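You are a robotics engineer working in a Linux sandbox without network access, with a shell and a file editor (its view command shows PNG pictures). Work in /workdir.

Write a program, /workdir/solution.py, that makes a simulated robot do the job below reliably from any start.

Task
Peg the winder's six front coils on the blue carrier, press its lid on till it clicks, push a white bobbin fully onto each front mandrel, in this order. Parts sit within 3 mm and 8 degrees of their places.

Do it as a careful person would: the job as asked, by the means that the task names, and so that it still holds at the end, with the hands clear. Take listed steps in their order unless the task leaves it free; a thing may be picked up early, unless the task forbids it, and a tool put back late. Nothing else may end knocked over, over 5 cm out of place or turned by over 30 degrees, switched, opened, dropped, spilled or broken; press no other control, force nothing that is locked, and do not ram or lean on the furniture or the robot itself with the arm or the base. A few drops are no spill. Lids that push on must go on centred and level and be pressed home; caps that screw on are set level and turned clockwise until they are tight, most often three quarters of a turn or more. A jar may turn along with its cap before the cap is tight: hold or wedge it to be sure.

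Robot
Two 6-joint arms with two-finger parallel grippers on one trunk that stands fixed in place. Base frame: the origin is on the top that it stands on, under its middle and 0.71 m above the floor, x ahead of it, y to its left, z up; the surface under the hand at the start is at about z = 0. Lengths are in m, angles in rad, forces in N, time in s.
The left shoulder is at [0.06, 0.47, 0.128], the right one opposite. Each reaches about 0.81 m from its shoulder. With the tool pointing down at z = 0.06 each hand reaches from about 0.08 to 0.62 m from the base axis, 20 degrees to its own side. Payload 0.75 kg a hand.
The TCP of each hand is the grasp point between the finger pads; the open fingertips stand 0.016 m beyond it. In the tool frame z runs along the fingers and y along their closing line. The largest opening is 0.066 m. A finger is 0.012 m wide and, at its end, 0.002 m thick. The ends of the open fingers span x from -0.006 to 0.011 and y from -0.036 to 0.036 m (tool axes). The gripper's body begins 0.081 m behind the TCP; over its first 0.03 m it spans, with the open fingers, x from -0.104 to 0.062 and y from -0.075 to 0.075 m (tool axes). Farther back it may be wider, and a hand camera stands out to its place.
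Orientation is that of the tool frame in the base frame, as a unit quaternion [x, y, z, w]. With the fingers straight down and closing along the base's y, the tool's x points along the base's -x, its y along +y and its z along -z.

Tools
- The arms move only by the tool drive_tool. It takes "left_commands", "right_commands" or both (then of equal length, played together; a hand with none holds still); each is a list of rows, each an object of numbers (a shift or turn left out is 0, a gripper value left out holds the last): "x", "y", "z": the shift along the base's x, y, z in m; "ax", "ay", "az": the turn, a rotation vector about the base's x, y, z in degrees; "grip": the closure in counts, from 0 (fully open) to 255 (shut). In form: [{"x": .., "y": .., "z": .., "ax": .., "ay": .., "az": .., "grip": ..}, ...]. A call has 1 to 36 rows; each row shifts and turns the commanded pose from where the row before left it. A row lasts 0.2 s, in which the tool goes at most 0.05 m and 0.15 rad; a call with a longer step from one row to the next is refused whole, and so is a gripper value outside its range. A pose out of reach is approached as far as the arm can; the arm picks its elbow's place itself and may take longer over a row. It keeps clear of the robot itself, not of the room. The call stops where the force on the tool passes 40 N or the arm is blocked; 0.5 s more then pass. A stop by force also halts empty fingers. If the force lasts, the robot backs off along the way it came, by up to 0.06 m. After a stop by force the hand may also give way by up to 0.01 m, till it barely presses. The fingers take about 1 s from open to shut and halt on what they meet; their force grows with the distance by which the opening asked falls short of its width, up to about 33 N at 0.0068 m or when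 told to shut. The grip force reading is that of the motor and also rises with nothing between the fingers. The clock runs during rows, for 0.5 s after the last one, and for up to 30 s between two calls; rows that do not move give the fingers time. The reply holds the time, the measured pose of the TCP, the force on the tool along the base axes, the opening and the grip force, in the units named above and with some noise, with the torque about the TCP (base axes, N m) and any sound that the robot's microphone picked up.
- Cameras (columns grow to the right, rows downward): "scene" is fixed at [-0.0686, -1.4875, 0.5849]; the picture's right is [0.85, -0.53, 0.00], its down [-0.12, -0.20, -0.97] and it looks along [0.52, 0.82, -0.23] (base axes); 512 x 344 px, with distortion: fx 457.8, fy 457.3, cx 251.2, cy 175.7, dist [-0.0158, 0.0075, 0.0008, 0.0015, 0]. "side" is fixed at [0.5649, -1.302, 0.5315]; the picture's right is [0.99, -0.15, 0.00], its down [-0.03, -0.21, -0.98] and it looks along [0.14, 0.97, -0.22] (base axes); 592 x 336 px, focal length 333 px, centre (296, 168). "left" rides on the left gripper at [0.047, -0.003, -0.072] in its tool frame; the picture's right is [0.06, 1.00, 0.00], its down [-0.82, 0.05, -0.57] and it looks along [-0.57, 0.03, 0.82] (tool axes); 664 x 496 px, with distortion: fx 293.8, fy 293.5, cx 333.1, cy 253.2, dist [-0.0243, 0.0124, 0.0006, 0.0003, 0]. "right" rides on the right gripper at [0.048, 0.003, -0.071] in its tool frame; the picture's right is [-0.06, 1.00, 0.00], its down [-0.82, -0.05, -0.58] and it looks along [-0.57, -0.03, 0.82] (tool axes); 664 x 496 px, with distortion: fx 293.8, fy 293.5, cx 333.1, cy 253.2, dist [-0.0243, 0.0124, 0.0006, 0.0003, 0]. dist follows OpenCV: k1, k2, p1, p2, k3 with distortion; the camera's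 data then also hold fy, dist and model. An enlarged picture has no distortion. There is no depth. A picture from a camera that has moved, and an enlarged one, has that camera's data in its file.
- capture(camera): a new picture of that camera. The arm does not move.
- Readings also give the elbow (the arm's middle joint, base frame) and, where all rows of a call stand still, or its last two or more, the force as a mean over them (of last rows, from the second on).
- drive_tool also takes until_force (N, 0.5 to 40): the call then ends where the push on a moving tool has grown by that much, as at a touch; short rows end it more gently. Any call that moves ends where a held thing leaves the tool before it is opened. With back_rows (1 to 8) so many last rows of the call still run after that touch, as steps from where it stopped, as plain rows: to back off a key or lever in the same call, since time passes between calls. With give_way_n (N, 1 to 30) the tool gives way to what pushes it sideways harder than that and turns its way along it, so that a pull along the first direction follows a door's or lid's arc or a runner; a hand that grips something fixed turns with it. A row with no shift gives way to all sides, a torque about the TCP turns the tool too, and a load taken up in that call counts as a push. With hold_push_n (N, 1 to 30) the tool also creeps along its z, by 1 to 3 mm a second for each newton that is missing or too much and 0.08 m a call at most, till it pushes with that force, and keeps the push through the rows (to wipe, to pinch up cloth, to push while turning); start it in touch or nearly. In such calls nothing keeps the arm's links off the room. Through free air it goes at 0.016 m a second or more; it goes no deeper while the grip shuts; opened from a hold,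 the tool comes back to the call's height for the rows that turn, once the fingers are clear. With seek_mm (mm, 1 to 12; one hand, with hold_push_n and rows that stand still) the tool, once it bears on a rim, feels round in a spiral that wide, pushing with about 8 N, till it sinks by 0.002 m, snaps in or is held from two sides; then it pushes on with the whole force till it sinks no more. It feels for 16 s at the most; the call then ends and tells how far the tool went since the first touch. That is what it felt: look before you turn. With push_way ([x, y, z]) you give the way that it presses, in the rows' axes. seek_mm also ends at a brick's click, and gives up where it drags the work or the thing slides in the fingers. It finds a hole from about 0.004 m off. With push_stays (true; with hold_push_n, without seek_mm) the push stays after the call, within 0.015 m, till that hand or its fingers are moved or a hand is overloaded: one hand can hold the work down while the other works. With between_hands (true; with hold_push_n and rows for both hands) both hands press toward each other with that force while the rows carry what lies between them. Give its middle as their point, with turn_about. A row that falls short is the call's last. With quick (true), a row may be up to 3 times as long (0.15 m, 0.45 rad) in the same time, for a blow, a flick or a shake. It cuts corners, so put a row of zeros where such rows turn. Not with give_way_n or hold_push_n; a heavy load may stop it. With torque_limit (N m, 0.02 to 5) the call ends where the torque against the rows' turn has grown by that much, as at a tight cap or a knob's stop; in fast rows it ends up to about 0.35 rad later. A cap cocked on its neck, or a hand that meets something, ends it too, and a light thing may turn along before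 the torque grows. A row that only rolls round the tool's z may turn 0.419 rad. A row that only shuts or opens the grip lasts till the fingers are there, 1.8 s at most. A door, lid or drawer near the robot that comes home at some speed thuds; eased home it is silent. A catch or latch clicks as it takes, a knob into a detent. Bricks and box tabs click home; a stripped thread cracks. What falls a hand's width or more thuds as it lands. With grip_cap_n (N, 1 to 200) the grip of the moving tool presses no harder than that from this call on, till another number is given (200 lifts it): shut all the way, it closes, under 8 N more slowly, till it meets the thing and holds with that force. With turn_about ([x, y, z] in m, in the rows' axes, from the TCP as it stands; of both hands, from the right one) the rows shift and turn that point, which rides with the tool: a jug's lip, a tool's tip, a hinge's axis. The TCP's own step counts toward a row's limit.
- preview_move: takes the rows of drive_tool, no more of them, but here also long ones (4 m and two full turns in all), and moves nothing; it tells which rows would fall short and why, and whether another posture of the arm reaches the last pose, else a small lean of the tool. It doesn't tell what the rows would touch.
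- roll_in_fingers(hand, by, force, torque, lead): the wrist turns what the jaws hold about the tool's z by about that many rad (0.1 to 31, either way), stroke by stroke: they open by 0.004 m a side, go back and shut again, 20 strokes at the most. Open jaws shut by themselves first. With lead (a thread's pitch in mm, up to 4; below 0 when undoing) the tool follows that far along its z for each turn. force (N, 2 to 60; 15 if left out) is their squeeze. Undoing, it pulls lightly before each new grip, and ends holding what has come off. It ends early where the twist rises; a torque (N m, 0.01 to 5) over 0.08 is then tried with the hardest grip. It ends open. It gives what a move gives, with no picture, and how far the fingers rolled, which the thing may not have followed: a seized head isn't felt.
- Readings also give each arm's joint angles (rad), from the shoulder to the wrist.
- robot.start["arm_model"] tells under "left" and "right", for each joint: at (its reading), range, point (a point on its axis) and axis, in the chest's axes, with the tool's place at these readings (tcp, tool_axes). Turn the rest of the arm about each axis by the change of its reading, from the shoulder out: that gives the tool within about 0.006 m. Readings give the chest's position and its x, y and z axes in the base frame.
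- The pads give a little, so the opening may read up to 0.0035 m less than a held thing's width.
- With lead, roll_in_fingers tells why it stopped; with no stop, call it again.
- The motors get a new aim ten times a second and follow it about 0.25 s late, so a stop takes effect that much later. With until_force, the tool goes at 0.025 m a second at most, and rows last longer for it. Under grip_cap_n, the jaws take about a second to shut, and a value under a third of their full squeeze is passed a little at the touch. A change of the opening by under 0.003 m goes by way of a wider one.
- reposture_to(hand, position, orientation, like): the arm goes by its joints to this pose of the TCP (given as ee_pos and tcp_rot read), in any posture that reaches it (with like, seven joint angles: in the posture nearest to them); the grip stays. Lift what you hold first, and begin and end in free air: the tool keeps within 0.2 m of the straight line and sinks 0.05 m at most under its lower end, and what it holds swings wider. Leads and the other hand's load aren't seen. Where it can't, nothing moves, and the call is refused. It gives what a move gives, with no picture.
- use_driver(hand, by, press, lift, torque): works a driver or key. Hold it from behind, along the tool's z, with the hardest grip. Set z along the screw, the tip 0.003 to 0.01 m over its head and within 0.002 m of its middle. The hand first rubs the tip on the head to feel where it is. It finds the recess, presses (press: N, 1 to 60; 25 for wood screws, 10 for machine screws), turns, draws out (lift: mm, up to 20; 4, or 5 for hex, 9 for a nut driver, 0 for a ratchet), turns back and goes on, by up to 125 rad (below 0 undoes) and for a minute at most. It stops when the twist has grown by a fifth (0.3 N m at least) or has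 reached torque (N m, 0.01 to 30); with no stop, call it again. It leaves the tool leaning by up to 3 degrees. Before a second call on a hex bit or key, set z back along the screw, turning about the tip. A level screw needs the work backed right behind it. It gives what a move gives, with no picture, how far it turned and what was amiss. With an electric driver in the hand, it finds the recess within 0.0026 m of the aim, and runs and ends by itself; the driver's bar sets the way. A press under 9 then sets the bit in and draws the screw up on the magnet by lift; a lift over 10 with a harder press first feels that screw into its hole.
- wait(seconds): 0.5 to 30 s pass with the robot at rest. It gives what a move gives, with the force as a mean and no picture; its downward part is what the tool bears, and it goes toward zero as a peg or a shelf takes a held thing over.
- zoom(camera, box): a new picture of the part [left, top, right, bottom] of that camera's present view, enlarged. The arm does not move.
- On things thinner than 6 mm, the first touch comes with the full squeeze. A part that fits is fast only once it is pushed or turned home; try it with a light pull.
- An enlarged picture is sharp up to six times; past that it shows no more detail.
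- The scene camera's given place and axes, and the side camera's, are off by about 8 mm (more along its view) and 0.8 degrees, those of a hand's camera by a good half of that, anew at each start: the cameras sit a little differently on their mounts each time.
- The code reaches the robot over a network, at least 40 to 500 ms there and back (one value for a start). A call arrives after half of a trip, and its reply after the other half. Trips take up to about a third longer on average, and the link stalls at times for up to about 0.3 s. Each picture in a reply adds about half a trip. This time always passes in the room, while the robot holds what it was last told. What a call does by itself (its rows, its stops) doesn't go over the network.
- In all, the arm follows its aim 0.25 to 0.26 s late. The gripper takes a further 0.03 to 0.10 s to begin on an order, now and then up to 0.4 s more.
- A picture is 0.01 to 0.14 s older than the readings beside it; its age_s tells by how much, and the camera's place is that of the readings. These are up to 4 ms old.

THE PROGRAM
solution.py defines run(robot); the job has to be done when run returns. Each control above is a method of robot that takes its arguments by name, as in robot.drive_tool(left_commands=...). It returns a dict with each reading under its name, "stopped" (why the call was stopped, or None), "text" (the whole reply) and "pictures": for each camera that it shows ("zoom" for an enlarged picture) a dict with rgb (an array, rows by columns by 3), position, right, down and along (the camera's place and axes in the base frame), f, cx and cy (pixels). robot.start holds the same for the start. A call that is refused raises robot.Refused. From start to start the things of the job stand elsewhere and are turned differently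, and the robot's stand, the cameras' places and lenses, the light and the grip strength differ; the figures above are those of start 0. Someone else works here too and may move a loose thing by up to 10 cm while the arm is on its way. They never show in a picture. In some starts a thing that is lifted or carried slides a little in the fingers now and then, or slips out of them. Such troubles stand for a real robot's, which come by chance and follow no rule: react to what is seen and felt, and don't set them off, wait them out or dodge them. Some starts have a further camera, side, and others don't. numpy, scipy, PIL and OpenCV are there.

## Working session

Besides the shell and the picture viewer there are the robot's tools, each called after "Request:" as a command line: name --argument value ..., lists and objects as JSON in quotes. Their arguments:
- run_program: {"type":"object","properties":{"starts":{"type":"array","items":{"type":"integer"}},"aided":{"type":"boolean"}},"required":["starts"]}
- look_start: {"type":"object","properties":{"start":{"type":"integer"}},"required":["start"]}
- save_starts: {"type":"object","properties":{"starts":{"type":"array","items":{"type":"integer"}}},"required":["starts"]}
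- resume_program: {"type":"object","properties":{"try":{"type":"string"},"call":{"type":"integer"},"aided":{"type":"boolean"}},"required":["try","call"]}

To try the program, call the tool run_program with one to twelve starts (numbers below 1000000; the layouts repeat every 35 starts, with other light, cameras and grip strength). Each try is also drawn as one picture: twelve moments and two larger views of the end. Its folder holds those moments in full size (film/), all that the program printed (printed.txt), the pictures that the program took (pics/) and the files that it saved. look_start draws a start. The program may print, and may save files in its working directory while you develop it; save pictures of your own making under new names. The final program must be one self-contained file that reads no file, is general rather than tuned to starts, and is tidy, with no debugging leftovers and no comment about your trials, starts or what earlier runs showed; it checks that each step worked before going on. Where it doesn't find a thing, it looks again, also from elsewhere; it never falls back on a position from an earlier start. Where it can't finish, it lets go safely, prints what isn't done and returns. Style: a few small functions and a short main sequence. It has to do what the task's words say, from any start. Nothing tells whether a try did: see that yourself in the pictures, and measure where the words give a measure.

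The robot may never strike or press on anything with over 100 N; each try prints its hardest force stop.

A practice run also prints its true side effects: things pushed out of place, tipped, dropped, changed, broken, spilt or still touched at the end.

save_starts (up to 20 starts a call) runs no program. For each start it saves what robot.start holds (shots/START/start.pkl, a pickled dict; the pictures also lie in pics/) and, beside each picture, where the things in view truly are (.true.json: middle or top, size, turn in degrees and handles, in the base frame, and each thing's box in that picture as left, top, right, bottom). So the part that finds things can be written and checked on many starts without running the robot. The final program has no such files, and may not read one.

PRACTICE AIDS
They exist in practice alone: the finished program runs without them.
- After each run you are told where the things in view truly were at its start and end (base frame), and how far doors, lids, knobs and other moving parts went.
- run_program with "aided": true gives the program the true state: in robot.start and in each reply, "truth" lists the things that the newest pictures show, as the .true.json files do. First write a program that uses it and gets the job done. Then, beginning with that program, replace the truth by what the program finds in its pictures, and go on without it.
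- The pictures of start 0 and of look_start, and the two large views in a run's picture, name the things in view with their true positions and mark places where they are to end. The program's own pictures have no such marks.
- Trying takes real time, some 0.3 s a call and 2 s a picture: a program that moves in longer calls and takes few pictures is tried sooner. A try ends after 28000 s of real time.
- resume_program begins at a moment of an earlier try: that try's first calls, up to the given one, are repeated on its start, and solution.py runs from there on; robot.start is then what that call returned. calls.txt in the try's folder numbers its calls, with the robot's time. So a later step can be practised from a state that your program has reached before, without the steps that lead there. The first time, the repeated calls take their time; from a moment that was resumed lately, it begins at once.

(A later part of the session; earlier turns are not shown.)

Request:
run_program --starts '[210,211,212,213,214,215,216,217,218,219,220,221]'

```text
start 210: the program ran to its end; ended at 889 s after 740 calls; force stops 0; side effects: none; picture: runs/033_start210/film.png
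truly, at the start (base frame, m): blue coil carrier middle [0.235, 0.048, 0.013], turned -88.0 degrees; wound coil middle [0.398, 0.074, 0.227], turned -90.0 degrees; wound coil middle [0.398, -0.026, 0.227], turned -90.0 degrees; wound coil middle [0.398, -0.126, 0.227], turned -90.0 degrees; wound coil middle [0.398, -0.226, 0.227], turned -90.0 degrees; wound coil middle [0.398, -0.326, 0.227], turned -90.0 degrees; wound coil middle [0.398, -0.426, 0.227], turned -90.0 degrees; clear carrier lid middle [0.233, -0.118, 0.024], turned -101.0 degrees; wound coil middle [0.635, 0.074, 0.297], turned -90.0 degrees; wound coil middle [0.635, -0.026, 0.297], turned -90.0 degrees; wound coil middle [0.635, -0.126, 0.297], turned -90.0 degrees; wound coil middle [0.635, -0.226, 0.297], turned -90.0 degrees; wound coil middle [0.635, -0.326, 0.297], turned -90.0 degrees; wound coil middle [0.635, -0.426, 0.297], turned -90.0 degrees; white bobbin middle [0.26, -0.381, 0.019], turned -91.0 degrees; white bobbin middle [0.259, -0.425, 0.019], turned -91.0 degrees
truly, at the end (base frame, m): blue coil carrier middle [0.198, 0.059, 0.013], turned -90.0 degrees; wound coil middle [0.218, 0.103, 0.021], turned -90.0 degrees; wound coil middle [0.177, 0.103, 0.021], turned -89.0 degrees; wound coil middle [0.218, 0.059, 0.021], turned -90.0 degrees; wound coil middle [0.176, 0.059, 0.021], turned -90.0 degrees; wound coil middle [0.218, 0.015, 0.021], turned -92.0 degrees; wound coil middle [0.177, 0.015, 0.021], turned -90.0 degrees; clear carrier lid middle [0.198, 0.059, 0.03], turned -90.0 degrees; wound coil middle [0.635, -0.026, 0.297], turned -90.0 degrees; wound coil middle [0.635, -0.126, 0.297], turned -90.0 degrees; wound coil middle [0.635, -0.226, 0.297], turned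 -90.0 degrees; wound coil middle [0.635, -0.326, 0.297], turned -90.0 degrees; wound coil middle [0.635, -0.426, 0.297], turned -90.0 degrees; white bobbin middle [0.399, 0.074, 0.227], turned -90.0 degrees; white bobbin middle [0.399, -0.026, 0.227], turned -90.0 degrees; white bobbin middle [0.399, -0.326, 0.227], turned -90.0 degrees

start 211: the program ran to its end; ended at 458 s after 365 calls; force stops 0; side effects: none; picture: runs/033_start211/film.png
truly, at the start (base frame, m): blue coil carrier middle [0.223, 0.114, 0.013], turned -2.0 degrees; wound coil middle [0.398, 0.124, 0.227], turned -90.0 degrees; wound coil middle [0.398, 0.024, 0.227], turned -90.0 degrees; wound coil middle [0.398, -0.076, 0.227], turned -90.0 degrees; wound coil middle [0.398, -0.176, 0.227], turned -90.0 degrees; wound coil middle [0.398, -0.276, 0.227], turned -90.0 degrees; wound coil middle [0.398, -0.376, 0.227], turned -90.0 degrees; clear carrier lid middle [0.236, -0.074, 0.024], turned -77.0 degrees; wound coil middle [0.635, 0.124, 0.297], turned -90.0 degrees; wound coil middle [0.635, 0.024, 0.297], turned -90.0 degrees; wound coil middle [0.635, -0.076, 0.297], turned -90.0 degrees; wound coil middle [0.635, -0.176, 0.297], turned -90.0 degrees; wound coil middle [0.635, -0.276, 0.297], turned -90.0 degrees; wound coil middle [0.635, -0.376, 0.297], turned -90.0 degrees; white bobbin middle [0.209, -0.362, 0.019], turned -58.0 degrees; white bobbin middle [0.232, -0.4, 0.019], turned -58.0 degrees
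truly, at the end (base frame, m): blue coil carrier middle [0.204, 0.013, 0.013], turned 88.0 degrees; wound coil middle [0.227, 0.056, 0.021], turned -92.0 degrees; wound coil middle [0.185, 0.058, 0.021], turned -92.0 degrees; wound coil middle [0.225, 0.013, 0.021], turned -93.0 degrees; wound coil middle [0.183, 0.014, 0.021], turned -91.0 degrees; wound coil middle [0.223, -0.032, 0.021], turned -92.0 degrees; wound coil middle [0.181, -0.03, 0.021], turned -91.0 degrees; clear carrier lid middle [0.204, 0.013, 0.031], turned -92.0 degrees; wound coil middle [0.635, 0.124, 0.297], turned -90.0 degrees; wound coil middle [0.635, 0.024, 0.297], turned -90.0 degrees; wound coil middle [0.635, -0.076, 0.297], turned -90.0 degrees; wound coil middle [0.635, -0.176, 0.297], turned -90.0 degrees; wound coil middle [0.635, -0.276, 0.297], turned -90.0 degrees; wound coil middle [0.635, -0.376, 0.297], turned -90.0 degrees; white bobbin middle [0.209, -0.362, 0.019], turned -58.0 degrees; white bobbin middle [0.232, -0.4, 0.019], turned -58.0 degrees

start 212: the program ran to its end; ended at 650 s after 436 calls; force stops 0; side effects: none; picture: runs/033_start212/film.png
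truly, at the start (base frame, m): blue coil carrier middle [0.241, 0.098, 0.013], turned -96.0 degrees; wound coil middle [0.448, 0.124, 0.227], turned -90.0 degrees; wound coil middle [0.448, 0.024, 0.227], turned -90.0 degrees; wound coil middle [0.448, -0.076, 0.227], turned -90.0 degrees; wound coil middle [0.448, -0.176, 0.227], turned -90.0 degrees; wound coil middle [0.448, -0.276, 0.227], turned -90.0 degrees; wound coil middle [0.448, -0.376, 0.227], turned -90.0 degrees; clear carrier lid middle [0.296, -0.074, 0.024], turned -115.0 degrees; wound coil middle [0.685, 0.024, 0.297], turned -90.0 degrees; wound coil middle [0.685, -0.076, 0.297], turned -90.0 degrees; wound coil middle [0.685, -0.176, 0.297], turned -90.0 degrees; wound coil middle [0.685, -0.276, 0.297], turned -90.0 degrees; wound coil middle [0.685, -0.376, 0.297], turned -90.0 degrees; white bobbin middle [0.295, -0.351, 0.019], turned -105.0 degrees; white bobbin middle [0.284, -0.393, 0.019], turned -105.0 degrees; white bobbin middle [0.272, -0.436, 0.019], turned -105.0 degrees
truly, at the end (base frame, m): blue coil carrier middle [0.204, -0.006, 0.013], turned -89.0 degrees; wound coil middle [0.224, 0.038, 0.021], turned -89.0 degrees; wound coil middle [0.182, 0.038, 0.021], turned -89.0 degrees; wound coil middle [0.225, -0.005, 0.021], turned -89.0 degrees; wound coil middle [0.183, -0.006, 0.021], turned -89.0 degrees; wound coil middle [0.226, -0.049, 0.021], turned -89.0 degrees; wound coil middle [0.184, -0.05, 0.021], turned -89.0 degrees; clear carrier lid middle [0.204, -0.006, 0.031], turned -89.0 degrees; wound coil middle [0.685, 0.024, 0.297], turned -90.0 degrees; wound coil middle [0.685, -0.076, 0.297], turned -90.0 degrees; wound coil middle [0.685, -0.176, 0.297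], turned -90.0 degrees; wound coil middle [0.685, -0.276, 0.297], turned -90.0 degrees; wound coil middle [0.685, -0.376, 0.297], turned -90.0 degrees; white bobbin middle [0.295, -0.351, 0.019], turned -105.0 degrees; white bobbin middle [0.284, -0.393, 0.019], turned -105.0 degrees; white bobbin middle [0.272, -0.436, 0.019], turned -105.0 degrees

start 213: the program ran to its end; ended at 603 s after 402 calls; force stops 0; side effects: none; picture: runs/033_start213/film.png
truly, at the start (base frame, m): blue coil carrier middle [0.25, 0.092, 0.013], turned -78.0 degrees; wound coil middle [0.448, 0.124, 0.227], turned -90.0 degrees; wound coil middle [0.448, 0.024, 0.227], turned -90.0 degrees; wound coil middle [0.448, -0.076, 0.227], turned -90.0 degrees; wound coil middle [0.448, -0.176, 0.227], turned -90.0 degrees; wound coil middle [0.448, -0.276, 0.227], turned -90.0 degrees; wound coil middle [0.448, -0.376, 0.227], turned -90.0 degrees; clear carrier lid middle [0.316, -0.077, 0.024], turned -96.0 degrees; wound coil middle [0.685, 0.124, 0.297], turned -90.0 degrees; wound coil middle [0.685, 0.024, 0.297], turned -90.0 degrees; wound coil middle [0.685, -0.076, 0.297], turned -90.0 degrees; wound coil middle [0.685, -0.176, 0.297], turned -90.0 degrees; wound coil middle [0.685, -0.276, 0.297], turned -90.0 degrees; wound coil middle [0.685, -0.376, 0.297], turned -90.0 degrees; white bobbin middle [0.302, -0.33, 0.019], turned -101.0 degrees; white bobbin middle [0.294, -0.374, 0.019], turned -101.0 degrees
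truly, at the end (base frame, m): blue coil carrier middle [0.199, -0.002, 0.013], turned -90.0 degrees; wound coil middle [0.22, 0.042, 0.021], turned -90.0 degrees; wound coil middle [0.178, 0.041, 0.021], turned -90.0 degrees; wound coil middle [0.22, -0.002, 0.021], turned -90.0 degrees; wound coil middle [0.178, -0.002, 0.021], turned -90.0 degrees; wound coil middle [0.221, -0.046, 0.021], turned -90.0 degrees; wound coil middle [0.178, -0.046, 0.021], turned -90.0 degrees; clear carrier lid middle [0.199, -0.002, 0.031], turned -90.0 degrees; wound coil middle [0.685, 0.124, 0.297], turned -90.0 degrees; wound coil middle [0.685, 0.024, 0.297], turned -90.0 degrees; wound coil middle [0.685, -0.076, 0.297], turned -90.0 degrees; wound coil middle [0.685, -0.176, 0.297], turned -90.0 degrees; wound coil middle [0.685, -0.276, 0.297], turned -90.0 degrees; wound coil middle [0.685, -0.376, 0.297], turned -90.0 degrees; white bobbin middle [0.302, -0.33, 0.019], turned -101.0 degrees; white bobbin middle [0.294, -0.374, 0.019], turned -101.0 degrees

start 214: the program ran to its end; ended at 824 s after 614 calls; force stops 4, the hardest at 50 N; side effects: none; picture: runs/033_start214/film.png
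truly, at the start (base frame, m): blue coil carrier middle [0.266, 0.086, 0.013], turned -90.0 degrees; wound coil middle [0.398, 0.124, 0.227], turned -90.0 degrees; wound coil middle [0.398, 0.024, 0.227], turned -90.0 degrees; wound coil middle [0.398, -0.076, 0.227], turned -90.0 degrees; wound coil middle [0.398, -0.176, 0.227], turned -90.0 degrees; wound coil middle [0.398, -0.276, 0.227], turned -90.0 degrees; wound coil middle [0.398, -0.376, 0.227], turned -90.0 degrees; clear carrier lid middle [0.21, -0.075, 0.024], turned -90.0 degrees; wound coil middle [0.635, 0.124, 0.297], turned -90.0 degrees; wound coil middle [0.635, 0.024, 0.297], turned -90.0 degrees; wound coil middle [0.635, -0.076, 0.297], turned -90.0 degrees; wound coil middle [0.635, -0.176, 0.297], turned -90.0 degrees; wound coil middle [0.635, -0.276, 0.297], turned -90.0 degrees; wound coil middle [0.635, -0.376, 0.297], turned -90.0 degrees; white bobbin middle [0.222, -0.311, 0.019], turned -87.0 degrees; white bobbin middle [0.225, -0.355, 0.019], turned -87.0 degrees
truly, at the end (base frame, m): blue coil carrier middle [0.206, 0.053, 0.013], turned -91.0 degrees; wound coil middle [0.227, 0.096, 0.021], turned -91.0 degrees; wound coil middle [0.186, 0.097, 0.021], turned -91.0 degrees; wound coil middle [0.227, 0.052, 0.021], turned -91.0 degrees; wound coil middle [0.185, 0.053, 0.021], turned -91.0 degrees; wound coil middle [0.226, 0.008, 0.021], turned -92.0 degrees; wound coil middle [0.184, 0.009, 0.021], turned -91.0 degrees; clear carrier lid middle [0.206, 0.053, 0.03], turned -91.0 degrees; wound coil middle [0.635, 0.124, 0.297], turned -90.0 degrees; wound coil middle [0.635, 0.024, 0.297], turned -90.0 degrees; wound coil middle [0.635, -0.076, 0.297], turned -90.0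 degrees; wound coil middle [0.635, -0.176, 0.297], turned -90.0 degrees; wound coil middle [0.635, -0.276, 0.297], turned -90.0 degrees; wound coil middle [0.635, -0.376, 0.297], turned -90.0 degrees; white bobbin middle [0.399, 0.024, 0.227], turned -90.0 degrees; white bobbin middle [0.399, 0.124, 0.227], turned -90.0 degrees

start 215: the program ran to its end; ended at 575 s after 382 calls; force stops 0; side effects: none; picture: runs/033_start215/film.png
truly, at the start (base frame, m): blue coil carrier middle [0.307, 0.085, 0.013], turned -107.0 degrees; wound coil middle [0.448, 0.124, 0.227], turned -90.0 degrees; wound coil middle [0.448, 0.024, 0.227], turned -90.0 degrees; wound coil middle [0.448, -0.076, 0.227], turned -90.0 degrees; wound coil middle [0.448, -0.176, 0.227], turned -90.0 degrees; wound coil middle [0.448, -0.276, 0.227], turned -90.0 degrees; wound coil middle [0.448, -0.376, 0.227], turned -90.0 degrees; clear carrier lid middle [0.271, -0.082, 0.024], turned -24.0 degrees; wound coil middle [0.685, 0.124, 0.297], turned -90.0 degrees; wound coil middle [0.685, 0.024, 0.297], turned -90.0 degrees; wound coil middle [0.685, -0.076, 0.297], turned -90.0 degrees; wound coil middle [0.685, -0.176, 0.297], turned -90.0 degrees; wound coil middle [0.685, -0.276, 0.297], turned -90.0 degrees; wound coil middle [0.685, -0.376, 0.297], turned -90.0 degrees; white bobbin middle [0.307, -0.367, 0.019], turned -119.0 degrees; white bobbin middle [0.286, -0.405, 0.019], turned -119.0 degrees
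truly, at the end (base frame, m): blue coil carrier middle [0.193, 0.003, 0.013], turned -91.0 degrees; wound coil middle [0.215, 0.047, 0.021], turned -90.0 degrees; wound coil middle [0.172, 0.048, 0.021], turned -90.0 degrees; wound coil middle [0.214, 0.003, 0.021], turned -91.0 degrees; wound coil middle [0.172, 0.004, 0.021], turned -90.0 degrees; wound coil middle [0.213, -0.041, 0.021], turned -89.0 degrees; wound coil middle [0.171, -0.04, 0.021], turned -91.0 degrees; clear carrier lid middle [0.168, -0.036, 0.038], turned -84.0 degrees; wound coil middle [0.685, 0.124, 0.297], turned -90.0 degrees; wound coil middle [0.685, 0.024, 0.297], turned -90.0 degrees; wound coil middle [0.685, -0.076, 0.297], turned -90.0 degrees; wound coil middle [0.685, -0.176, 0.297], turned -90.0 degrees; wound coil middle [0.685, -0.276, 0.297], turned -90.0 degrees; wound coil middle [0.685, -0.376, 0.297], turned -90.0 degrees; white bobbin middle [0.307, -0.367, 0.019], turned -119.0 degrees; white bobbin middle [0.286, -0.405, 0.019], turned -119.0 degrees

start 216: the program ran to its end; ended at 386 s after 307 calls; force stops 0; side effects: none; picture: runs/033_start216/film.png
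truly, at the start (base frame, m): blue coil carrier middle [0.311, 0.087, 0.013], turned -90.0 degrees; wound coil middle [0.448, 0.124, 0.227], turned -90.0 degrees; wound coil middle [0.448, 0.024, 0.227], turned -90.0 degrees; wound coil middle [0.448, -0.076, 0.227], turned -90.0 degrees; wound coil middle [0.448, -0.176, 0.227], turned -90.0 degrees; wound coil middle [0.448, -0.276, 0.227], turned -90.0 degrees; wound coil middle [0.448, -0.376, 0.227], turned -90.0 degrees; clear carrier lid middle [0.283, -0.079, 0.024], turned -94.0 degrees; wound coil middle [0.685, -0.076, 0.297], turned -90.0 degrees; wound coil middle [0.685, -0.176, 0.297], turned -90.0 degrees; wound coil middle [0.685, -0.276, 0.297], turned -90.0 degrees; wound coil middle [0.685, -0.376, 0.297], turned -90.0 degrees; white bobbin middle [0.251, -0.357, 0.019], turned -61.0 degrees; white bobbin middle [0.273, -0.396, 0.019], turned -61.0 degrees; white bobbin middle [0.294, -0.434, 0.019], turned -61.0 degrees; white bobbin middle [0.215, -0.378, 0.019], turned -61.0 degrees
truly, at the end (base frame, m): blue coil carrier middle [0.206, 0.007, 0.013], turned -91.0 degrees; wound coil middle [0.228, 0.05, 0.021], turned -91.0 degrees; wound coil middle [0.186, 0.051, 0.021], turned -91.0 degrees; wound coil middle [0.227, 0.007, 0.021], turned -92.0 degrees; wound coil middle [0.188, -0.016, 0.021], turned -146.0 degrees; wound coil middle [0.448, -0.276, 0.227], turned -90.0 degrees; wound coil middle [0.448, -0.376, 0.227], turned -90.0 degrees; clear carrier lid middle [0.097, -0.203, 0.024], turned -89.0 degrees; wound coil middle [0.685, -0.076, 0.297], turned -90.0 degrees; wound coil middle [0.685, -0.176, 0.297], turned -90.0 degrees; wound coil middle [0.685, -0.276, 0.297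], turned -90.0 degrees; wound coil middle [0.685, -0.376, 0.297], turned -90.0 degrees; white bobbin middle [0.251, -0.357, 0.019], turned -61.0 degrees; white bobbin middle [0.273, -0.396, 0.019], turned -61.0 degrees; white bobbin middle [0.294, -0.434, 0.019], turned -61.0 degrees; white bobbin middle [0.215, -0.378, 0.019], turned -61.0 degrees

start 217: the program ran to its end; ended at 1043 s after 882 calls; force stops 0; side effects: none; picture: runs/033_start217/film.png
truly, at the start (base frame, m): blue coil carrier middle [0.265, 0.098, 0.013], turned -97.0 degrees; wound coil middle [0.448, 0.124, 0.227], turned -90.0 degrees; wound coil middle [0.448, 0.024, 0.227], turned -90.0 degrees; wound coil middle [0.448, -0.076, 0.227], turned -90.0 degrees; wound coil middle [0.448, -0.176, 0.227], turned -90.0 degrees; wound coil middle [0.448, -0.276, 0.227], turned -90.0 degrees; wound coil middle [0.448, -0.376, 0.227], turned -90.0 degrees; clear carrier lid middle [0.258, -0.07, 0.024], turned -87.0 degrees; wound coil middle [0.685, 0.124, 0.297], turned -90.0 degrees; wound coil middle [0.685, 0.024, 0.297], turned -90.0 degrees; wound coil middle [0.685, -0.076, 0.297], turned -90.0 degrees; wound coil middle [0.685, -0.176, 0.297], turned -90.0 degrees; wound coil middle [0.685, -0.276, 0.297], turned -90.0 degrees; wound coil middle [0.685, -0.376, 0.297], turned -90.0 degrees; white bobbin middle [0.297, -0.361, 0.019], turned -108.0 degrees; white bobbin middle [0.284, -0.403, 0.019], turned -108.0 degrees
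truly, at the end (base frame, m): blue coil carrier middle [0.199, 0.064, 0.013], turned -92.0 degrees; wound coil middle [0.221, 0.107, 0.021], turned -92.0 degrees; wound coil middle [0.18, 0.108, 0.021], turned -92.0 degrees; wound coil middle [0.22, 0.063, 0.021], turned -92.0 degrees; wound coil middle [0.178, 0.064, 0.021], turned -92.0 degrees; wound coil middle [0.26, -0.161, 0.012], turned 17.0 degrees; wound coil middle [0.176, 0.02, 0.021], turned -92.0 degrees; clear carrier lid middle [0.199, 0.064, 0.03], turned -92.0 degrees; wound coil middle [0.685, 0.124, 0.297], turned -90.0 degrees; wound coil middle [0.685, 0.024, 0.297], turned -90.0 degrees; wound coil middle [0.685, -0.076, 0.297], turned -90.0 degrees; wound coil middle [0.685, -0.176, 0.297], turned -90.0 degrees; wound coil middle [0.685, -0.276, 0.297], turned -90.0 degrees; wound coil middle [0.685, -0.376, 0.297], turned -90.0 degrees; white bobbin middle [0.218, 0.019, 0.021], turned -92.0 degrees; white bobbin middle [0.449, 0.124, 0.227], turned -90.0 degrees

start 218: the program ran to its end; ended at 437 s after 338 calls; force stops 0; side effects: none; picture: runs/033_start218/film.png
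truly, at the start (base frame, m): blue coil carrier middle [0.221, 0.084, 0.013], turned -91.0 degrees; wound coil middle [0.448, 0.124, 0.227], turned -90.0 degrees; wound coil middle [0.448, 0.024, 0.227], turned -90.0 degrees; wound coil middle [0.448, -0.076, 0.227], turned -90.0 degrees; wound coil middle [0.448, -0.176, 0.227], turned -90.0 degrees; wound coil middle [0.448, -0.276, 0.227], turned -90.0 degrees; wound coil middle [0.448, -0.376, 0.227], turned -90.0 degrees; clear carrier lid middle [0.268, -0.08, 0.024], turned -94.0 degrees; wound coil middle [0.685, 0.124, 0.297], turned -90.0 degrees; wound coil middle [0.685, 0.024, 0.297], turned -90.0 degrees; wound coil middle [0.685, -0.076, 0.297], turned -90.0 degrees; wound coil middle [0.685, -0.176, 0.297], turned -90.0 degrees; wound coil middle [0.685, -0.276, 0.297], turned -90.0 degrees; wound coil middle [0.685, -0.376, 0.297], turned -90.0 degrees; white bobbin middle [0.284, -0.326, 0.019], turned -106.0 degrees; white bobbin middle [0.272, -0.368, 0.019], turned -106.0 degrees
truly, at the end (base frame, m): blue coil carrier middle [0.206, 0.016, 0.013], turned -92.0 degrees; wound coil middle [0.229, 0.059, 0.021], turned -91.0 degrees; wound coil middle [0.186, 0.06, 0.021], turned -91.0 degrees; wound coil middle [0.227, 0.015, 0.021], turned -91.0 degrees; wound coil middle [0.282, -0.223, 0.013], turned 119.0 degrees; wound coil middle [0.448, -0.276, 0.227], turned -90.0 degrees; wound coil middle [0.448, -0.376, 0.227], turned -90.0 degrees; clear carrier lid middle [0.099, -0.198, 0.024], turned -91.0 degrees; wound coil middle [0.685, 0.124, 0.297], turned -90.0 degrees; wound coil middle [0.685, 0.024, 0.297], turned -90.0 degrees; wound coil middle [0.685, -0.076, 0.297], turned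 -90.0 degrees; wound coil middle [0.685, -0.176, 0.297], turned -90.0 degrees; wound coil middle [0.685, -0.276, 0.297], turned -90.0 degrees; wound coil middle [0.685, -0.376, 0.297], turned -90.0 degrees; white bobbin middle [0.284, -0.326, 0.019], turned -106.0 degrees; white bobbin middle [0.272, -0.368, 0.019], turned -106.0 degrees

start 219: the program ran to its end; ended at 1085 s after 726 calls; force stops 0; side effects: none; picture: runs/033_start219/film.png
truly, at the start (base frame, m): blue coil carrier middle [0.283, 0.087, 0.013], turned -97.0 degrees; wound coil middle [0.448, 0.124, 0.227], turned -90.0 degrees; wound coil middle [0.448, 0.024, 0.227], turned -90.0 degrees; wound coil middle [0.448, -0.076, 0.227], turned -90.0 degrees; wound coil middle [0.448, -0.176, 0.227], turned -90.0 degrees; wound coil middle [0.448, -0.276, 0.227], turned -90.0 degrees; wound coil middle [0.448, -0.376, 0.227], turned -90.0 degrees; clear carrier lid middle [0.268, -0.074, 0.024], turned -90.0 degrees; wound coil middle [0.685, 0.124, 0.297], turned -90.0 degrees; wound coil middle [0.685, 0.024, 0.297], turned -90.0 degrees; wound coil middle [0.685, -0.076, 0.297], turned -90.0 degrees; wound coil middle [0.685, -0.176, 0.297], turned -90.0 degrees; wound coil middle [0.685, -0.276, 0.297], turned -90.0 degrees; wound coil middle [0.685, -0.376, 0.297], turned -90.0 degrees; white bobbin middle [0.259, -0.356, 0.019], turned -96.0 degrees; white bobbin middle [0.255, -0.4, 0.019], turned -96.0 degrees
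truly, at the end (base frame, m): blue coil carrier middle [0.208, 0.054, 0.013], turned -91.0 degrees; wound coil middle [0.229, 0.098, 0.021], turned -91.0 degrees; wound coil middle [0.188, 0.098, 0.021], turned -90.0 degrees; wound coil middle [0.229, 0.054, 0.021], turned -90.0 degrees; wound coil middle [0.187, 0.054, 0.021], turned -91.0 degrees; wound coil middle [0.229, 0.01, 0.021], turned -91.0 degrees; wound coil middle [0.187, 0.01, 0.021], turned -90.0 degrees; clear carrier lid middle [0.208, 0.054, 0.03], turned -91.0 degrees; wound coil middle [0.685, 0.124, 0.297], turned -90.0 degrees; wound coil middle [0.685, 0.024, 0.297], turned -90.0 degrees; wound coil middle [0.685, -0.076, 0.297], turned -90.0 degrees; wound coil middle [0.685, -0.176, 0.297], turned -90.0 degrees; wound coil middle [0.685, -0.276, 0.297], turned -90.0 degrees; wound coil middle [0.685, -0.376, 0.297], turned -90.0 degrees; white bobbin middle [0.449, 0.124, 0.227], turned -90.0 degrees; white bobbin middle [0.449, 0.024, 0.227], turned -90.0 degrees

start 220: the program ran to its end; ended at 651 s after 394 calls; force stops 0; side effects: none; picture: runs/033_start220/film.png
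truly, at the start (base frame, m): blue coil carrier middle [0.292, 0.095, 0.013], turned -105.0 degrees; wound coil middle [0.448, 0.124, 0.227], turned -90.0 degrees; wound coil middle [0.448, 0.024, 0.227], turned -90.0 degrees; wound coil middle [0.448, -0.076, 0.227], turned -90.0 degrees; wound coil middle [0.448, -0.176, 0.227], turned -90.0 degrees; wound coil middle [0.448, -0.276, 0.227], turned -90.0 degrees; wound coil middle [0.448, -0.376, 0.227], turned -90.0 degrees; clear carrier lid middle [0.281, -0.077, 0.024], turned -82.0 degrees; wound coil middle [0.685, 0.124, 0.297], turned -90.0 degrees; wound coil middle [0.685, 0.024, 0.297], turned -90.0 degrees; wound coil middle [0.685, -0.076, 0.297], turned -90.0 degrees; wound coil middle [0.685, -0.176, 0.297], turned -90.0 degrees; wound coil middle [0.685, -0.276, 0.297], turned -90.0 degrees; wound coil middle [0.685, -0.376, 0.297], turned -90.0 degrees; white bobbin middle [0.304, -0.333, 0.019], turned -119.0 degrees; white bobbin middle [0.283, -0.372, 0.019], turned -119.0 degrees
truly, at the end (base frame, m): blue coil carrier middle [0.216, 0.018, 0.013], turned -93.0 degrees; wound coil middle [0.239, 0.06, 0.021], turned -93.0 degrees; wound coil middle [0.197, 0.062, 0.021], turned -92.0 degrees; wound coil middle [0.237, 0.017, 0.021], turned -93.0 degrees; wound coil middle [0.195, 0.019, 0.021], turned -93.0 degrees; wound coil middle [0.235, -0.027, 0.021], turned -93.0 degrees; wound coil middle [0.239, -0.26, 0.012], turned -44.0 degrees; clear carrier lid middle [0.096, -0.196, 0.024], turned -89.0 degrees; wound coil middle [0.685, 0.124, 0.297], turned -90.0 degrees; wound coil middle [0.685, 0.024, 0.297], turned -90.0 degrees; wound coil middle [0.685, -0.076, 0.297], turned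 -90.0 degrees; wound coil middle [0.685, -0.176, 0.297], turned -90.0 degrees; wound coil middle [0.685, -0.276, 0.297], turned -90.0 degrees; wound coil middle [0.685, -0.376, 0.297], turned -90.0 degrees; white bobbin middle [0.304, -0.333, 0.019], turned -119.0 degrees; white bobbin middle [0.283, -0.372, 0.019], turned -119.0 degrees

start 221: the program ran to its end; ended at 184 s after 130 calls; force stops 0; side effects: none; picture: runs/033_start221/film.png
truly, at the start (base frame, m): blue coil carrier middle [0.263, 0.094, 0.013], turned -79.0 degrees; wound coil middle [0.398, 0.124, 0.227], turned -90.0 degrees; wound coil middle [0.398, 0.024, 0.227], turned -90.0 degrees; wound coil middle [0.398, -0.076, 0.227], turned -90.0 degrees; wound coil middle [0.398, -0.176, 0.227], turned -90.0 degrees; wound coil middle [0.398, -0.276, 0.227], turned -90.0 degrees; wound coil middle [0.398, -0.376, 0.227], turned -90.0 degrees; clear carrier lid middle [0.222, -0.073, 0.024], turned -92.0 degrees; wound coil middle [0.635, 0.124, 0.297], turned -90.0 degrees; wound coil middle [0.635, 0.024, 0.297], turned -90.0 degrees; wound coil middle [0.635, -0.076, 0.297], turned -90.0 degrees; wound coil middle [0.635, -0.176, 0.297], turned -90.0 degrees; wound coil middle [0.635, -0.276, 0.297], turned -90.0 degrees; wound coil middle [0.635, -0.376, 0.297], turned -90.0 degrees; white bobbin middle [0.263, -0.334, 0.019], turned -87.0 degrees; white bobbin middle [0.265, -0.378, 0.019], turned -87.0 degrees
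truly, at the end (base frame, m): blue coil carrier middle [0.204, 0.0, 0.013], turned -90.0 degrees; wound coil middle [0.309, 0.019, 0.01], turned -18.0 degrees; wound coil middle [0.398, 0.024, 0.227], turned -90.0 degrees; wound coil middle [0.398, -0.076, 0.227], turned -90.0 degrees; wound coil middle [0.398, -0.176, 0.227], turned -90.0 degrees; wound coil middle [0.398, -0.276, 0.227], turned -90.0 degrees; wound coil middle [0.398, -0.376, 0.227], turned -90.0 degrees; clear carrier lid middle [0.098, -0.197, 0.024], turned -88.0 degrees; wound coil middle [0.635, 0.124, 0.297], turned -90.0 degrees; wound coil middle [0.635, 0.024, 0.297], turned -90.0 degrees; wound coil middle [0.635, -0.076, 0.297], turned -90.0 degrees; wound coil middle [0.635, -0.176, 0.297], turned -90.0 degrees; wound coil middle [0.635, -0.276, 0.297], turned -90.0 degrees; wound coil middle [0.635, -0.376, 0.297], turned -90.0 degrees; white bobbin middle [0.263, -0.334, 0.019], turned -87.0 degrees; white bobbin middle [0.265, -0.378, 0.019], turned -87.0 degrees
```

```bash
cd /workdir && ls && wc -l src/*.py && cat src/job.py
```

```text
old
pics
runs
shots
solution.py
src
start0
tools
  225 src/geo.py
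  252 src/hand.py
  448 src/job.py
   89 src/models.py
 1014 total
from hand import *


# ---------------------------------------------------------------- the bench

PITCH, ROW_HEIGHT = 0.1, 0.227
TRAY_AHEAD, TRAY_LOW, TRAY_TOP = 0.0885, 0.072, 0.087
WORK_SPOT, LID_SPOT, SWAP_SPOT = np.array([(0.2, 0.005), (0.1, -0.2), (0.14, -0.075)])
LOW, HIGH = 0.15, 0.24
SPINS = (-6, -3, 0, 3, 6)


def place(T):
    return T[:2, 3]


def apart(a, b):
    return np.linalg.norm(np.subtract(a, b))


def moved(T, way):
    return pose(way) @ T


def tipped(about_y, about_x=0):
    return pose(rot=turn(np.array([about_x, about_y, 0]) * DEG))


def rest(hand):
    """Take the hand back to its own side, out of the other one's way."""
    hand.lean = np.eye(3)
    if hand.side * hand.pose[1, 3] < 0.33 or hand.pose[2, 3] < 0.26:
        y = hand.side * max(hand.side * hand.pose[1, 3], 0.05)
        hand.travel(pose([0.22, y, 0.22], tool(30)), pose([0.24, 0.37 * hand.side, 0.3], tool(30)))


def hover(hand, spot, height=LOW):
    """Point the hand at a spot on the table from above, short of the winder and within the arm's reach."""
    x = min(spot[0], hand.front - 0.16)
    y = hand.side * max(hand.side * spot[1], 0.65 * (height - 0.2))
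    hand.lean = np.eye(3)
    hand.travel(pose([x, y, height], tool(np.arctan2(spot[0] - x, height) / DEG)))
    hand.guess_lean()


def face(hand, station, back=0.06, up=0.0, grip=None):
    """Bring the hand level in front of a station."""
    target = shifted(station, x=-up, z=-back)
    ways = [] if hand.pose[0, 2] > 0.9 else [pose([station[0, 3] - 0.13, target[1, 3], 0.22], tool(45))]
    hand.travel(*ways, target, grip=grip)


# ---------------------------------------------------------------- finding things

def find_stations(hand, count):
    """The poses of so many front coils, from the hand's own end of the row inward."""
    for y in (0.1, 0.05, 0.15) if hand.side > 0 else (-0.37, -0.32, -0.27):
        guess = pose([0.415, y, ROW_HEIGHT], AHEAD)
        face(hand, guess, back=0.105, up=0.022, grip=0.045)
        with suppress(Trouble):
            if hand.find_fingers() < 0.8:
                continue
            coil = hand.look(COIL, guess, 0.06, SPINS, least=0.7)
            break
    else:
        raise Trouble("the winder's coils were not found")
    for _ in range(6):
        coil = hand.home_in(COIL, hand.level(coil, AHEAD), lambda T: shifted(T, x=-0.022, z=-0.075), SPINS)
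        try:
            coil = hand.look(COIL, shifted(coil, y=hand.side * PITCH), 0.015, (-3, 0, 3), least=0.6)
        except Trouble:
            break
    hand.front = coil[0, 3]
    row = [shifted(coil, y=-hand.side * PITCH * k) for k in range(count)]
    return [SimpleNamespace(pose=T, hand=hand, lean=hand.lean, pulled=False, filled=False) for T in row[::hand.side]]


def top_view(hand, view, height):
    """The picture's colours on a level grid at that height, and the grid's x and y."""
    grid = np.stack(np.meshgrid(np.arange(0.03, 0.46, 0.002), np.arange(-0.58, 0.22, 0.002), [height], indexing="ij"), -1)
    pixels = view.pixels(apply(inv(hand.camera), grid[:, :, 0])).astype(np.float32)
    return np.moveaxis(cv2.remap(view.rgb, pixels, None, cv2.INTER_LINEAR), 2, 0).astype(float), grid[:, :, 0, :2]


def tray_edge(hand, view):
    """How far ahead the winder's tray begins to overhang the table."""
    colours, grid = top_view(hand, view, TRAY_TOP)
    tray = grid[green(*colours), 0]
    return np.percentile(tray, 1) if len(tray) > 100 else hand.front - TRAY_AHEAD


def sightings(hand, view, kind):
    """Rough poses of the patches on the table that have the kind's colour and size. Pegged coils don't count."""
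    colours, grid = top_view(hand, view, kind.height)
    mask = cv2.morphologyEx(kind.colour(*colours).astype(np.uint8), cv2.MORPH_CLOSE, np.ones((4, 4)))
    if kind.shape is PART:
        mask[cv2.blur(blue(*colours) * 1.0, (27, 27)) > 0.04] = 0
    count, labels = cv2.connectedComponents(mask)
    found = []
    for label in range(1, count):
        middle, size, angle = cv2.minAreaRect(grid[labels == label].astype(np.float32) / MM)
        ratio = np.sort(size) * MM / kind.outline
        if ((ratio > 0.55) & (ratio < 1.5)).all():
            yaw = (angle + 90 * (size[0] > size[1]) + 90) % 180 - 90
            found.append(pose(np.r_[np.array(middle) * MM, kind.height], tool(0, yaw)))
    return found


def handy(hand, thing):
    """The same thing, turned by half a turn if that suits the hand's wrist better."""
    return thing if thing[:3, 1] @ tool(0, -20 * hand.side)[:, 1] > 0 else spun(thing, np.pi)


def pick_out(hand, kind, near):
    """The pose of the thing of that kind, in the present view, that is nearest to a spot; or None."""
    view, spins = hand.view(), range(0, 180, 10) if kind.shape is PART else SPINS
    for guess in sorted(sightings(hand, view, kind), key=lambda T: apart(place(T), near))[:6]:
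        with suppress(Trouble):
            thing = hand.level(hand.look(kind, guess, 0.015, spins))
            hand.tray = tray_edge(hand, view)
            return thing


def find(hand, kind, near, bias=(0, 0)):
    """Look for a thing, first near a spot and then round about. Of several, take the one toward the bias."""
    lookouts = [(near, LOW)] + [((x, near[1] + y), HIGH) for y in (0, 0.12, -0.12) for x in (0.16, 0.3)]
    for spot, height in lookouts:
        hover(hand, spot, height)
        thing = pick_out(hand, kind, np.add(near, bias))
        if thing is not None and (height > LOW or apart(place(thing), spot) > 0.07):
            hover(hand, place(thing) + (spot - place(thing)) / 4)
            thing = pick_out(hand, kind, place(thing))
        if thing is not None:
            return thing
    raise Trouble(f"the {kind.name} was not found")


# ---------------------------------------------------------------- taking and leaving things

def lean_for(hand, kind, spot):
    """The least tilt about its closing line at which the hand reaches a spot without touching the tray."""
    back = np.arange(0, 0.1, 0.002)
    edges = np.vstack([np.c_[i * (0.0048 + 0.35 * back), j * (kind.width / 2 + 0.0073 + 0.39 * back), -back]
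                       for i in (1, -1) for j in (1, -1)])
    target = lambda tilt: shifted(spot, z=kind.depth) @ tipped(-tilt)

    def room(tilt):
        x, _, z = apply(target(tilt), edges).T
        return (hand.tray - x[(z > TRAY_LOW - 0.02) & (z < TRAY_TOP + 0.005)].max(initial=0)) / MM

    for tilt in sorted(range(-30, 61, 10), key=lambda tilt: abs(tilt) + 5 * max(8 - room(tilt), 0)):
        if room(tilt) > 0 and hand.reaches(shifted(target(tilt), x=0.006, z=0.004)):
            return tipped(-tilt)
    raise Trouble(f"the {kind.name} lies out of reach")


def grab(hand, kind, thing, hold=np.eye(4), lean=np.eye(4)):
    """Close the fingers on a thing that has just been seen, at the given place of it. Returns the thing's pose."""
    before = lambda T, back: shifted(shifted(T @ hold, z=kind.depth) @ lean, z=-kind.depth - back)
    hand.travel(before(thing, 0.05), grip=kind.width + 0.009)
    thing = hand.home_in(kind, thing, lambda T: before(T, 0.03))
    target = before(thing, -kind.depth)
    axis = target[:3, 2]
    hand.approach(before(thing, 0.005), axis, within=MM)
    hand.push(axis * ((target - hand.pose)[:3, 3] @ axis), stride=0.003)
    if np.linalg.norm(gap(hand.pose, target)[:3]) > 0.005:
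        raise Trouble(f"the fingers did not get round the {kind.name}")
    if kind is COIL:
        thing = hand.look(kind, thing, 0.005)
    hand.grip(0)
    if abs(hand.width - (kind.width - 0.002)) > 0.004:
        raise Trouble(f"the fingers missed the {kind.name}")
    hand.holds, hand.load = kind, inv(hand.pose) @ thing
    return thing


def let_go(hand):
    """Open the fingers and draw them back."""
    hand.grip(hand.holds.width + 0.009)
    hand.holds = None
    hand.push(-hand.pose[:3, 2] * 0.035, stride=0.007)


def lift(hand):
    """Raise the held thing from the table, drawing it out from under the tray."""
    hand.travel(moved(hand.pose, EZ * 0.018), stride=0.006)
    out = moved(hand.pose, EX * min(hand.tray - (0.08 if hand.holds is LID else 0.005) - hand.pose[0, 3], 0))
    hand.travel(out, shifted(out, z=-0.06))


def put_down(hand, spot):
    """Stand the held thing on the table."""
    there = pose(np.r_[spot, hand.holds.height + 0.02], DOWN) @ inv(hand.load)
    hand.travel(moved(there, EZ * 0.06), there)
    hand.push(-EZ * 0.005)
    hand.push(-EZ * 0.045, until_force=5)
    let_go(hand)


def regard_load(hand):
    """See how the thing sits in the fingers; it may have tipped between them."""
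    view, fits = hand.view(hand.held[:3, 3], hand.holds.span + 0.012), []
    for tilts in (0, 0), (0, 8), (0, -8), (12, 0), (-12, 0), (24, 0), (-24, 0):
        fits.append(hand.locate(view, hand.holds.shape, hand.pose @ tipped(*tilts) @ hand.load, 0.008, (-4, 0, 4)))
        if fits[-1][1] > 0.8:
            break
    seen, share = max(fits, key=lambda fit: fit[1])
    if share < 0.6:
        raise Trouble(f"the {hand.holds.name} sits badly in the fingers")
    hand.load = inv(hand.pose) @ seen


def take(hand, kind, near, bias=(0, 0)):
    """Pick a thing up from the table, unless the hand has it already."""
    if not hand.holds:
        thing = handy(hand, find(hand, kind, near, bias))
        grab(hand, kind, thing, lean=lean_for(hand, kind, thing))
        lift(hand)
    regard_load(hand)


def attempt(step, hand, *args):
    """Do a step with that hand. After a mishap, draw the hand back and begin the step anew."""
    for tries_left in range(5, -1, -1):
        try:
            rest(hand.other)
            return step(hand, *args)
        except Trouble:
            if hand.holds:
                hand.grip(0)
            if not hand.holds or hand.width < hand.holds.width - 0.009:
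                hand.holds = None
                hand.grip(max(min(hand.width + 0.009, 0.053), 0.035))
            hand.push(-hand.pose[:3, 2] * 0.04, stride=0.007)
            if not tries_left:
                raise


# ---------------------------------------------------------------- the carrier and its lid

def seats(carrier):
    return [shifted(carrier, x * MM, y * MM) for x, y in PEGS]


def park_lid(hand, bench):
    """Clear the lid from the middle of the table."""
    take(hand, LID, bench.lid)
    put_down(hand, LID_SPOT)
    bench.lid = LID_SPOT


def find_carrier(hand, bench):
    carrier = find(hand, CARRIERS[bench.pegged], bench.carrier)
    bench.carrier = place(carrier)
    return carrier


def draw_carrier(hand, bench):
    """Slide the carrier, by a peg or a pegged coil, to where both hands reach it, and set it straight."""
    carrier, kind = find_carrier(hand, bench), CARRIERS[bench.pegged]
    number = np.argmin([apart(place(T), (0.18, 0.02 * hand.side)) for T in seats(carrier)])
    hold = seats(carrier)[number]
    if number < bench.pegged:
        kind = kind._replace(width=COIL.width)
    else:
        hold = max((spun(shifted(hold, z=0.004), k * np.pi / 2) for k in range(4)), key=lambda T: T[1, 1])
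    carrier = grab(hand, kind, carrier, inv(carrier) @ hold, lean_for(hand, kind, hold))
    try:
        hand.travel(pose(np.r_[WORK_SPOT, carrier[2, 3] + 0.002], DOWN) @ inv(hand.load), stride=0.008)
    finally:
        bench.carrier = place(hand.held)
        let_go(hand)


def reach_carrier(hand, bench, spot_of):
    """The carrier's pose. A free hand draws it back first if the spot of it is too near to anything else."""
    carrier = find_carrier(hand, bench)
    x, y = spot_of(carrier)
    if not (0.14 < x < hand.tray - 0.04 and -0.13 + 0.06 * hand.side < y < 0.068):
        attempt(draw_carrier, hand.other if hand.holds else hand, bench)
        rest(hand.other)
        carrier = find_carrier(hand, bench)
    return carrier


def close_lid(hand, bench):
    """Press the lid on till it clicks, and slide the closed carrier out of the way."""
    if hand.holds:
        park_lid(hand, bench)
    carrier = handy(hand, reach_carrier(hand, bench, place))
    over = lambda height: shifted(carrier, z=-0.022 - height) @ inv(hand.load)
    take(hand, LID, bench.lid)
    hand.travel(moved(hand.pose, EZ * 0.03), over(0.08))
    for height, radius in (0.06, 0.02), (0.015, 0.005):
        hand.travel(over(height))
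        regard_load(hand)
        carrier = hand.level(hand.look(CARRIERS[6], carrier, radius, SPINS, least=0.45))
    hand.approach(over(0.008), -EZ)
    hand.heard = ""
    hand.push(-EZ * 0.006)
    hand.slide(-EZ, 0.02, force=-EZ * 8, most=26)
    if "snap" not in hand.heard:
        raise Trouble("the lid did not click")
    hand.push(EY * (0.055 - carrier[1, 3]), stride=0.008)
    let_go(hand)


# ---------------------------------------------------------------- coils and bobbins

def part_on(hand, station):
    """The pose of the coil or bobbin on a station's mandrel, or None."""
    hand.lean = station.lean
    face(hand, station.pose, grip=0.045)
    with suppress(Trouble):
        return hand.look(COIL, shifted(station.pose, z=-0.004), 0.02, SPINS, least=0.68)


def pull_coil(hand, station, coil):
    """Draw a coil off its mandrel, bearing down so that the turret stays put."""
    coil = grab(hand, COIL, coil)
    if not station.pulled:
        station.pose, station.lean, station.pulled = coil, hand.lean, True
    if hand.slide(-EX, 0.024, force=np.array([-13, 0, -4]), most=28) < 0.024:
        let_go(hand)
        raise Trouble("a coil did not come off")
    face(hand, station.pose)


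def peg_coil(hand, bench):
    """Put the held coil on the next peg. The hand looks from a little beyond it, where the coil doesn't hide it."""
    seat = lambda carrier: seats(carrier)[bench.pegged]
    over = lambda height, beyond=0.0: shifted(seat(carrier), x=-beyond, z=-height) @ inv(hand.load)
    carrier = reach_carrier(hand, bench, lambda T: place(seat(T)))
    hand.travel(over(0.06, 0.012), over(0.034, 0.012))
    regard_load(hand)
    carrier = hand.level(hand.look(CARRIERS[bench.pegged], carrier, 0.01, (-3, 0, 3), least=0.45))
    hand.enter(seat(carrier), 0.015, 0.021)
    if gap(seat(carrier), hand.held)[2] < -0.003:
        raise Trouble("a coil did not go onto its peg")
    let_go(hand)
    hand.look(COIL, seat(carrier), 0.004)
    bench.pegged += 1


def move_coil(hand, bench, station):
    if not hand.holds:
        spot = place(hand.pose)
        coil = part_on(hand, station)
        if coil is None and station.pulled:
            take(hand, COIL, spot)
        else:
            pull_coil(hand, station, station.pose if coil is None else coil)
    peg_coil(hand, bench)


def hand_over_bobbin(hand, bench):
    """Stand one of the farther bobbins where the other hand reaches it."""
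    take(hand, BOBBIN, bench.bobbins, bias=(0.3, 0))
    hand.travel(pose([0.2, hand.pose[1, 3], 0.12], DOWN))
    put_down(hand, SWAP_SPOT)


def mount_bobbin(hand, station):
    """Push the held bobbin onto a station's mandrel."""
    before = lambda back, up: shifted(station.pose, x=-up, z=-back) @ inv(hand.load)
    hand.lean = station.lean
    face(hand, station.pose, back=0.065, up=0.02)
    regard_load(hand)
    hand.travel(before(0.032, 0.021))
    seen, eye = shifted(hand.look(MANDREL, station.pose, 0.008), z=0.01)[:3, 3], hand.camera[:3, 3]
    middle = shifted(station.pose, z=0.01)[:3, 3]
    station.pose = moved(station.pose, (eye + (seen - eye) * (middle - eye)[0] / (seen - eye)[0] - middle) / 3)
    hand.enter(moved(station.pose, EZ * MM), 0.017, 0.004)
    hand.slide(EX, 0.005 - gap(station.pose, hand.held)[2], force=EX * 12, most=24)
    if gap(station.pose, hand.held)[2] < -0.009:
        raise Trouble("a bobbin did not go onto its mandrel")
    let_go(hand)


def press_bobbin(hand, bobbin):
    """Push a bobbin the rest of its way with the fingertips."""
    hand.grip(0.012)
    hand.approach(shifted(bobbin, z=-0.005), EX, within=1.5 * MM)
    hand.push(EX * 0.005)
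    hand.slide(EX, 0.02, force=EX * 12, most=24)
    hand.push(-EX * 0.03, stride=0.007)


def fit_bobbin(hand, bench, station):
    if not station.filled:
        if hand.side > 0:
            take(hand, BOBBIN, SWAP_SPOT)
        else:
            take(hand, BOBBIN, bench.bobbins, bias=(-0.3, 0))
        if hand.load[2, 2] < np.cos(6 * DEG):
            put_down(hand, SWAP_SPOT)
            take(hand, BOBBIN, SWAP_SPOT)
        mount_bobbin(hand, station)
    for allowed in 0.0006, 0.001, 0.0015, 0.002:
        bobbin = part_on(hand, station)
        station.filled = bobbin is not None
        if not station.filled:
            raise Trouble("a bobbin did not stay on its mandrel")
        if gap(station.pose, bobbin)[2] > -allowed:
            return
        press_bobbin(hand, bobbin)
    raise Trouble("a bobbin did not go fully onto its mandrel")


# ---------------------------------------------------------------- the job

def work(left, right, todo):
    """Do the job, and strike each part off the list once it is done."""
    stations = attempt(find_stations, left, 2) + attempt(find_stations, right, 4)
    bench = SimpleNamespace(lid=(0.25, -0.09), carrier=(0.25, 0.08), bobbins=(right.front - 0.17, -0.38), pegged=0)
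    attempt(park_lid, right, bench)
    attempt(draw_carrier, left, bench)
    for station in stations:
        attempt(move_coil, station.hand, bench, station)
    todo.pop(0)
    attempt(close_lid, right, bench)
    todo.pop(0)
    for station in stations:
        if station.hand is left:
            attempt(hand_over_bobbin, right, bench)
        attempt(fit_bobbin, station.hand, bench, station)
    todo.pop(0)


def clear_hand(hand):
    """Stand on the table whatever the hand still holds, and take the hand away."""
    rest(hand.other)
    if hand.holds:
        put_down(hand, LID_SPOT if hand.holds is LID else SWAP_SPOT)
    rest(hand)


def run(robot):
    left, right = Hand(robot, "left"), Hand(robot, "right")
    left.other, right.other = right, left
    todo = ["pegging all six coils", "pressing the lid on", "mounting all six bobbins"]
    try:
        work(left, right, todo)
    except (Trouble, robot.Refused) as trouble:
        print(f"Stopped, as {trouble}. Not done: {', '.join(todo)}.")
    for hand in right, left:
        with suppress(Trouble, robot.Refused):
            clear_hand(hand)
```

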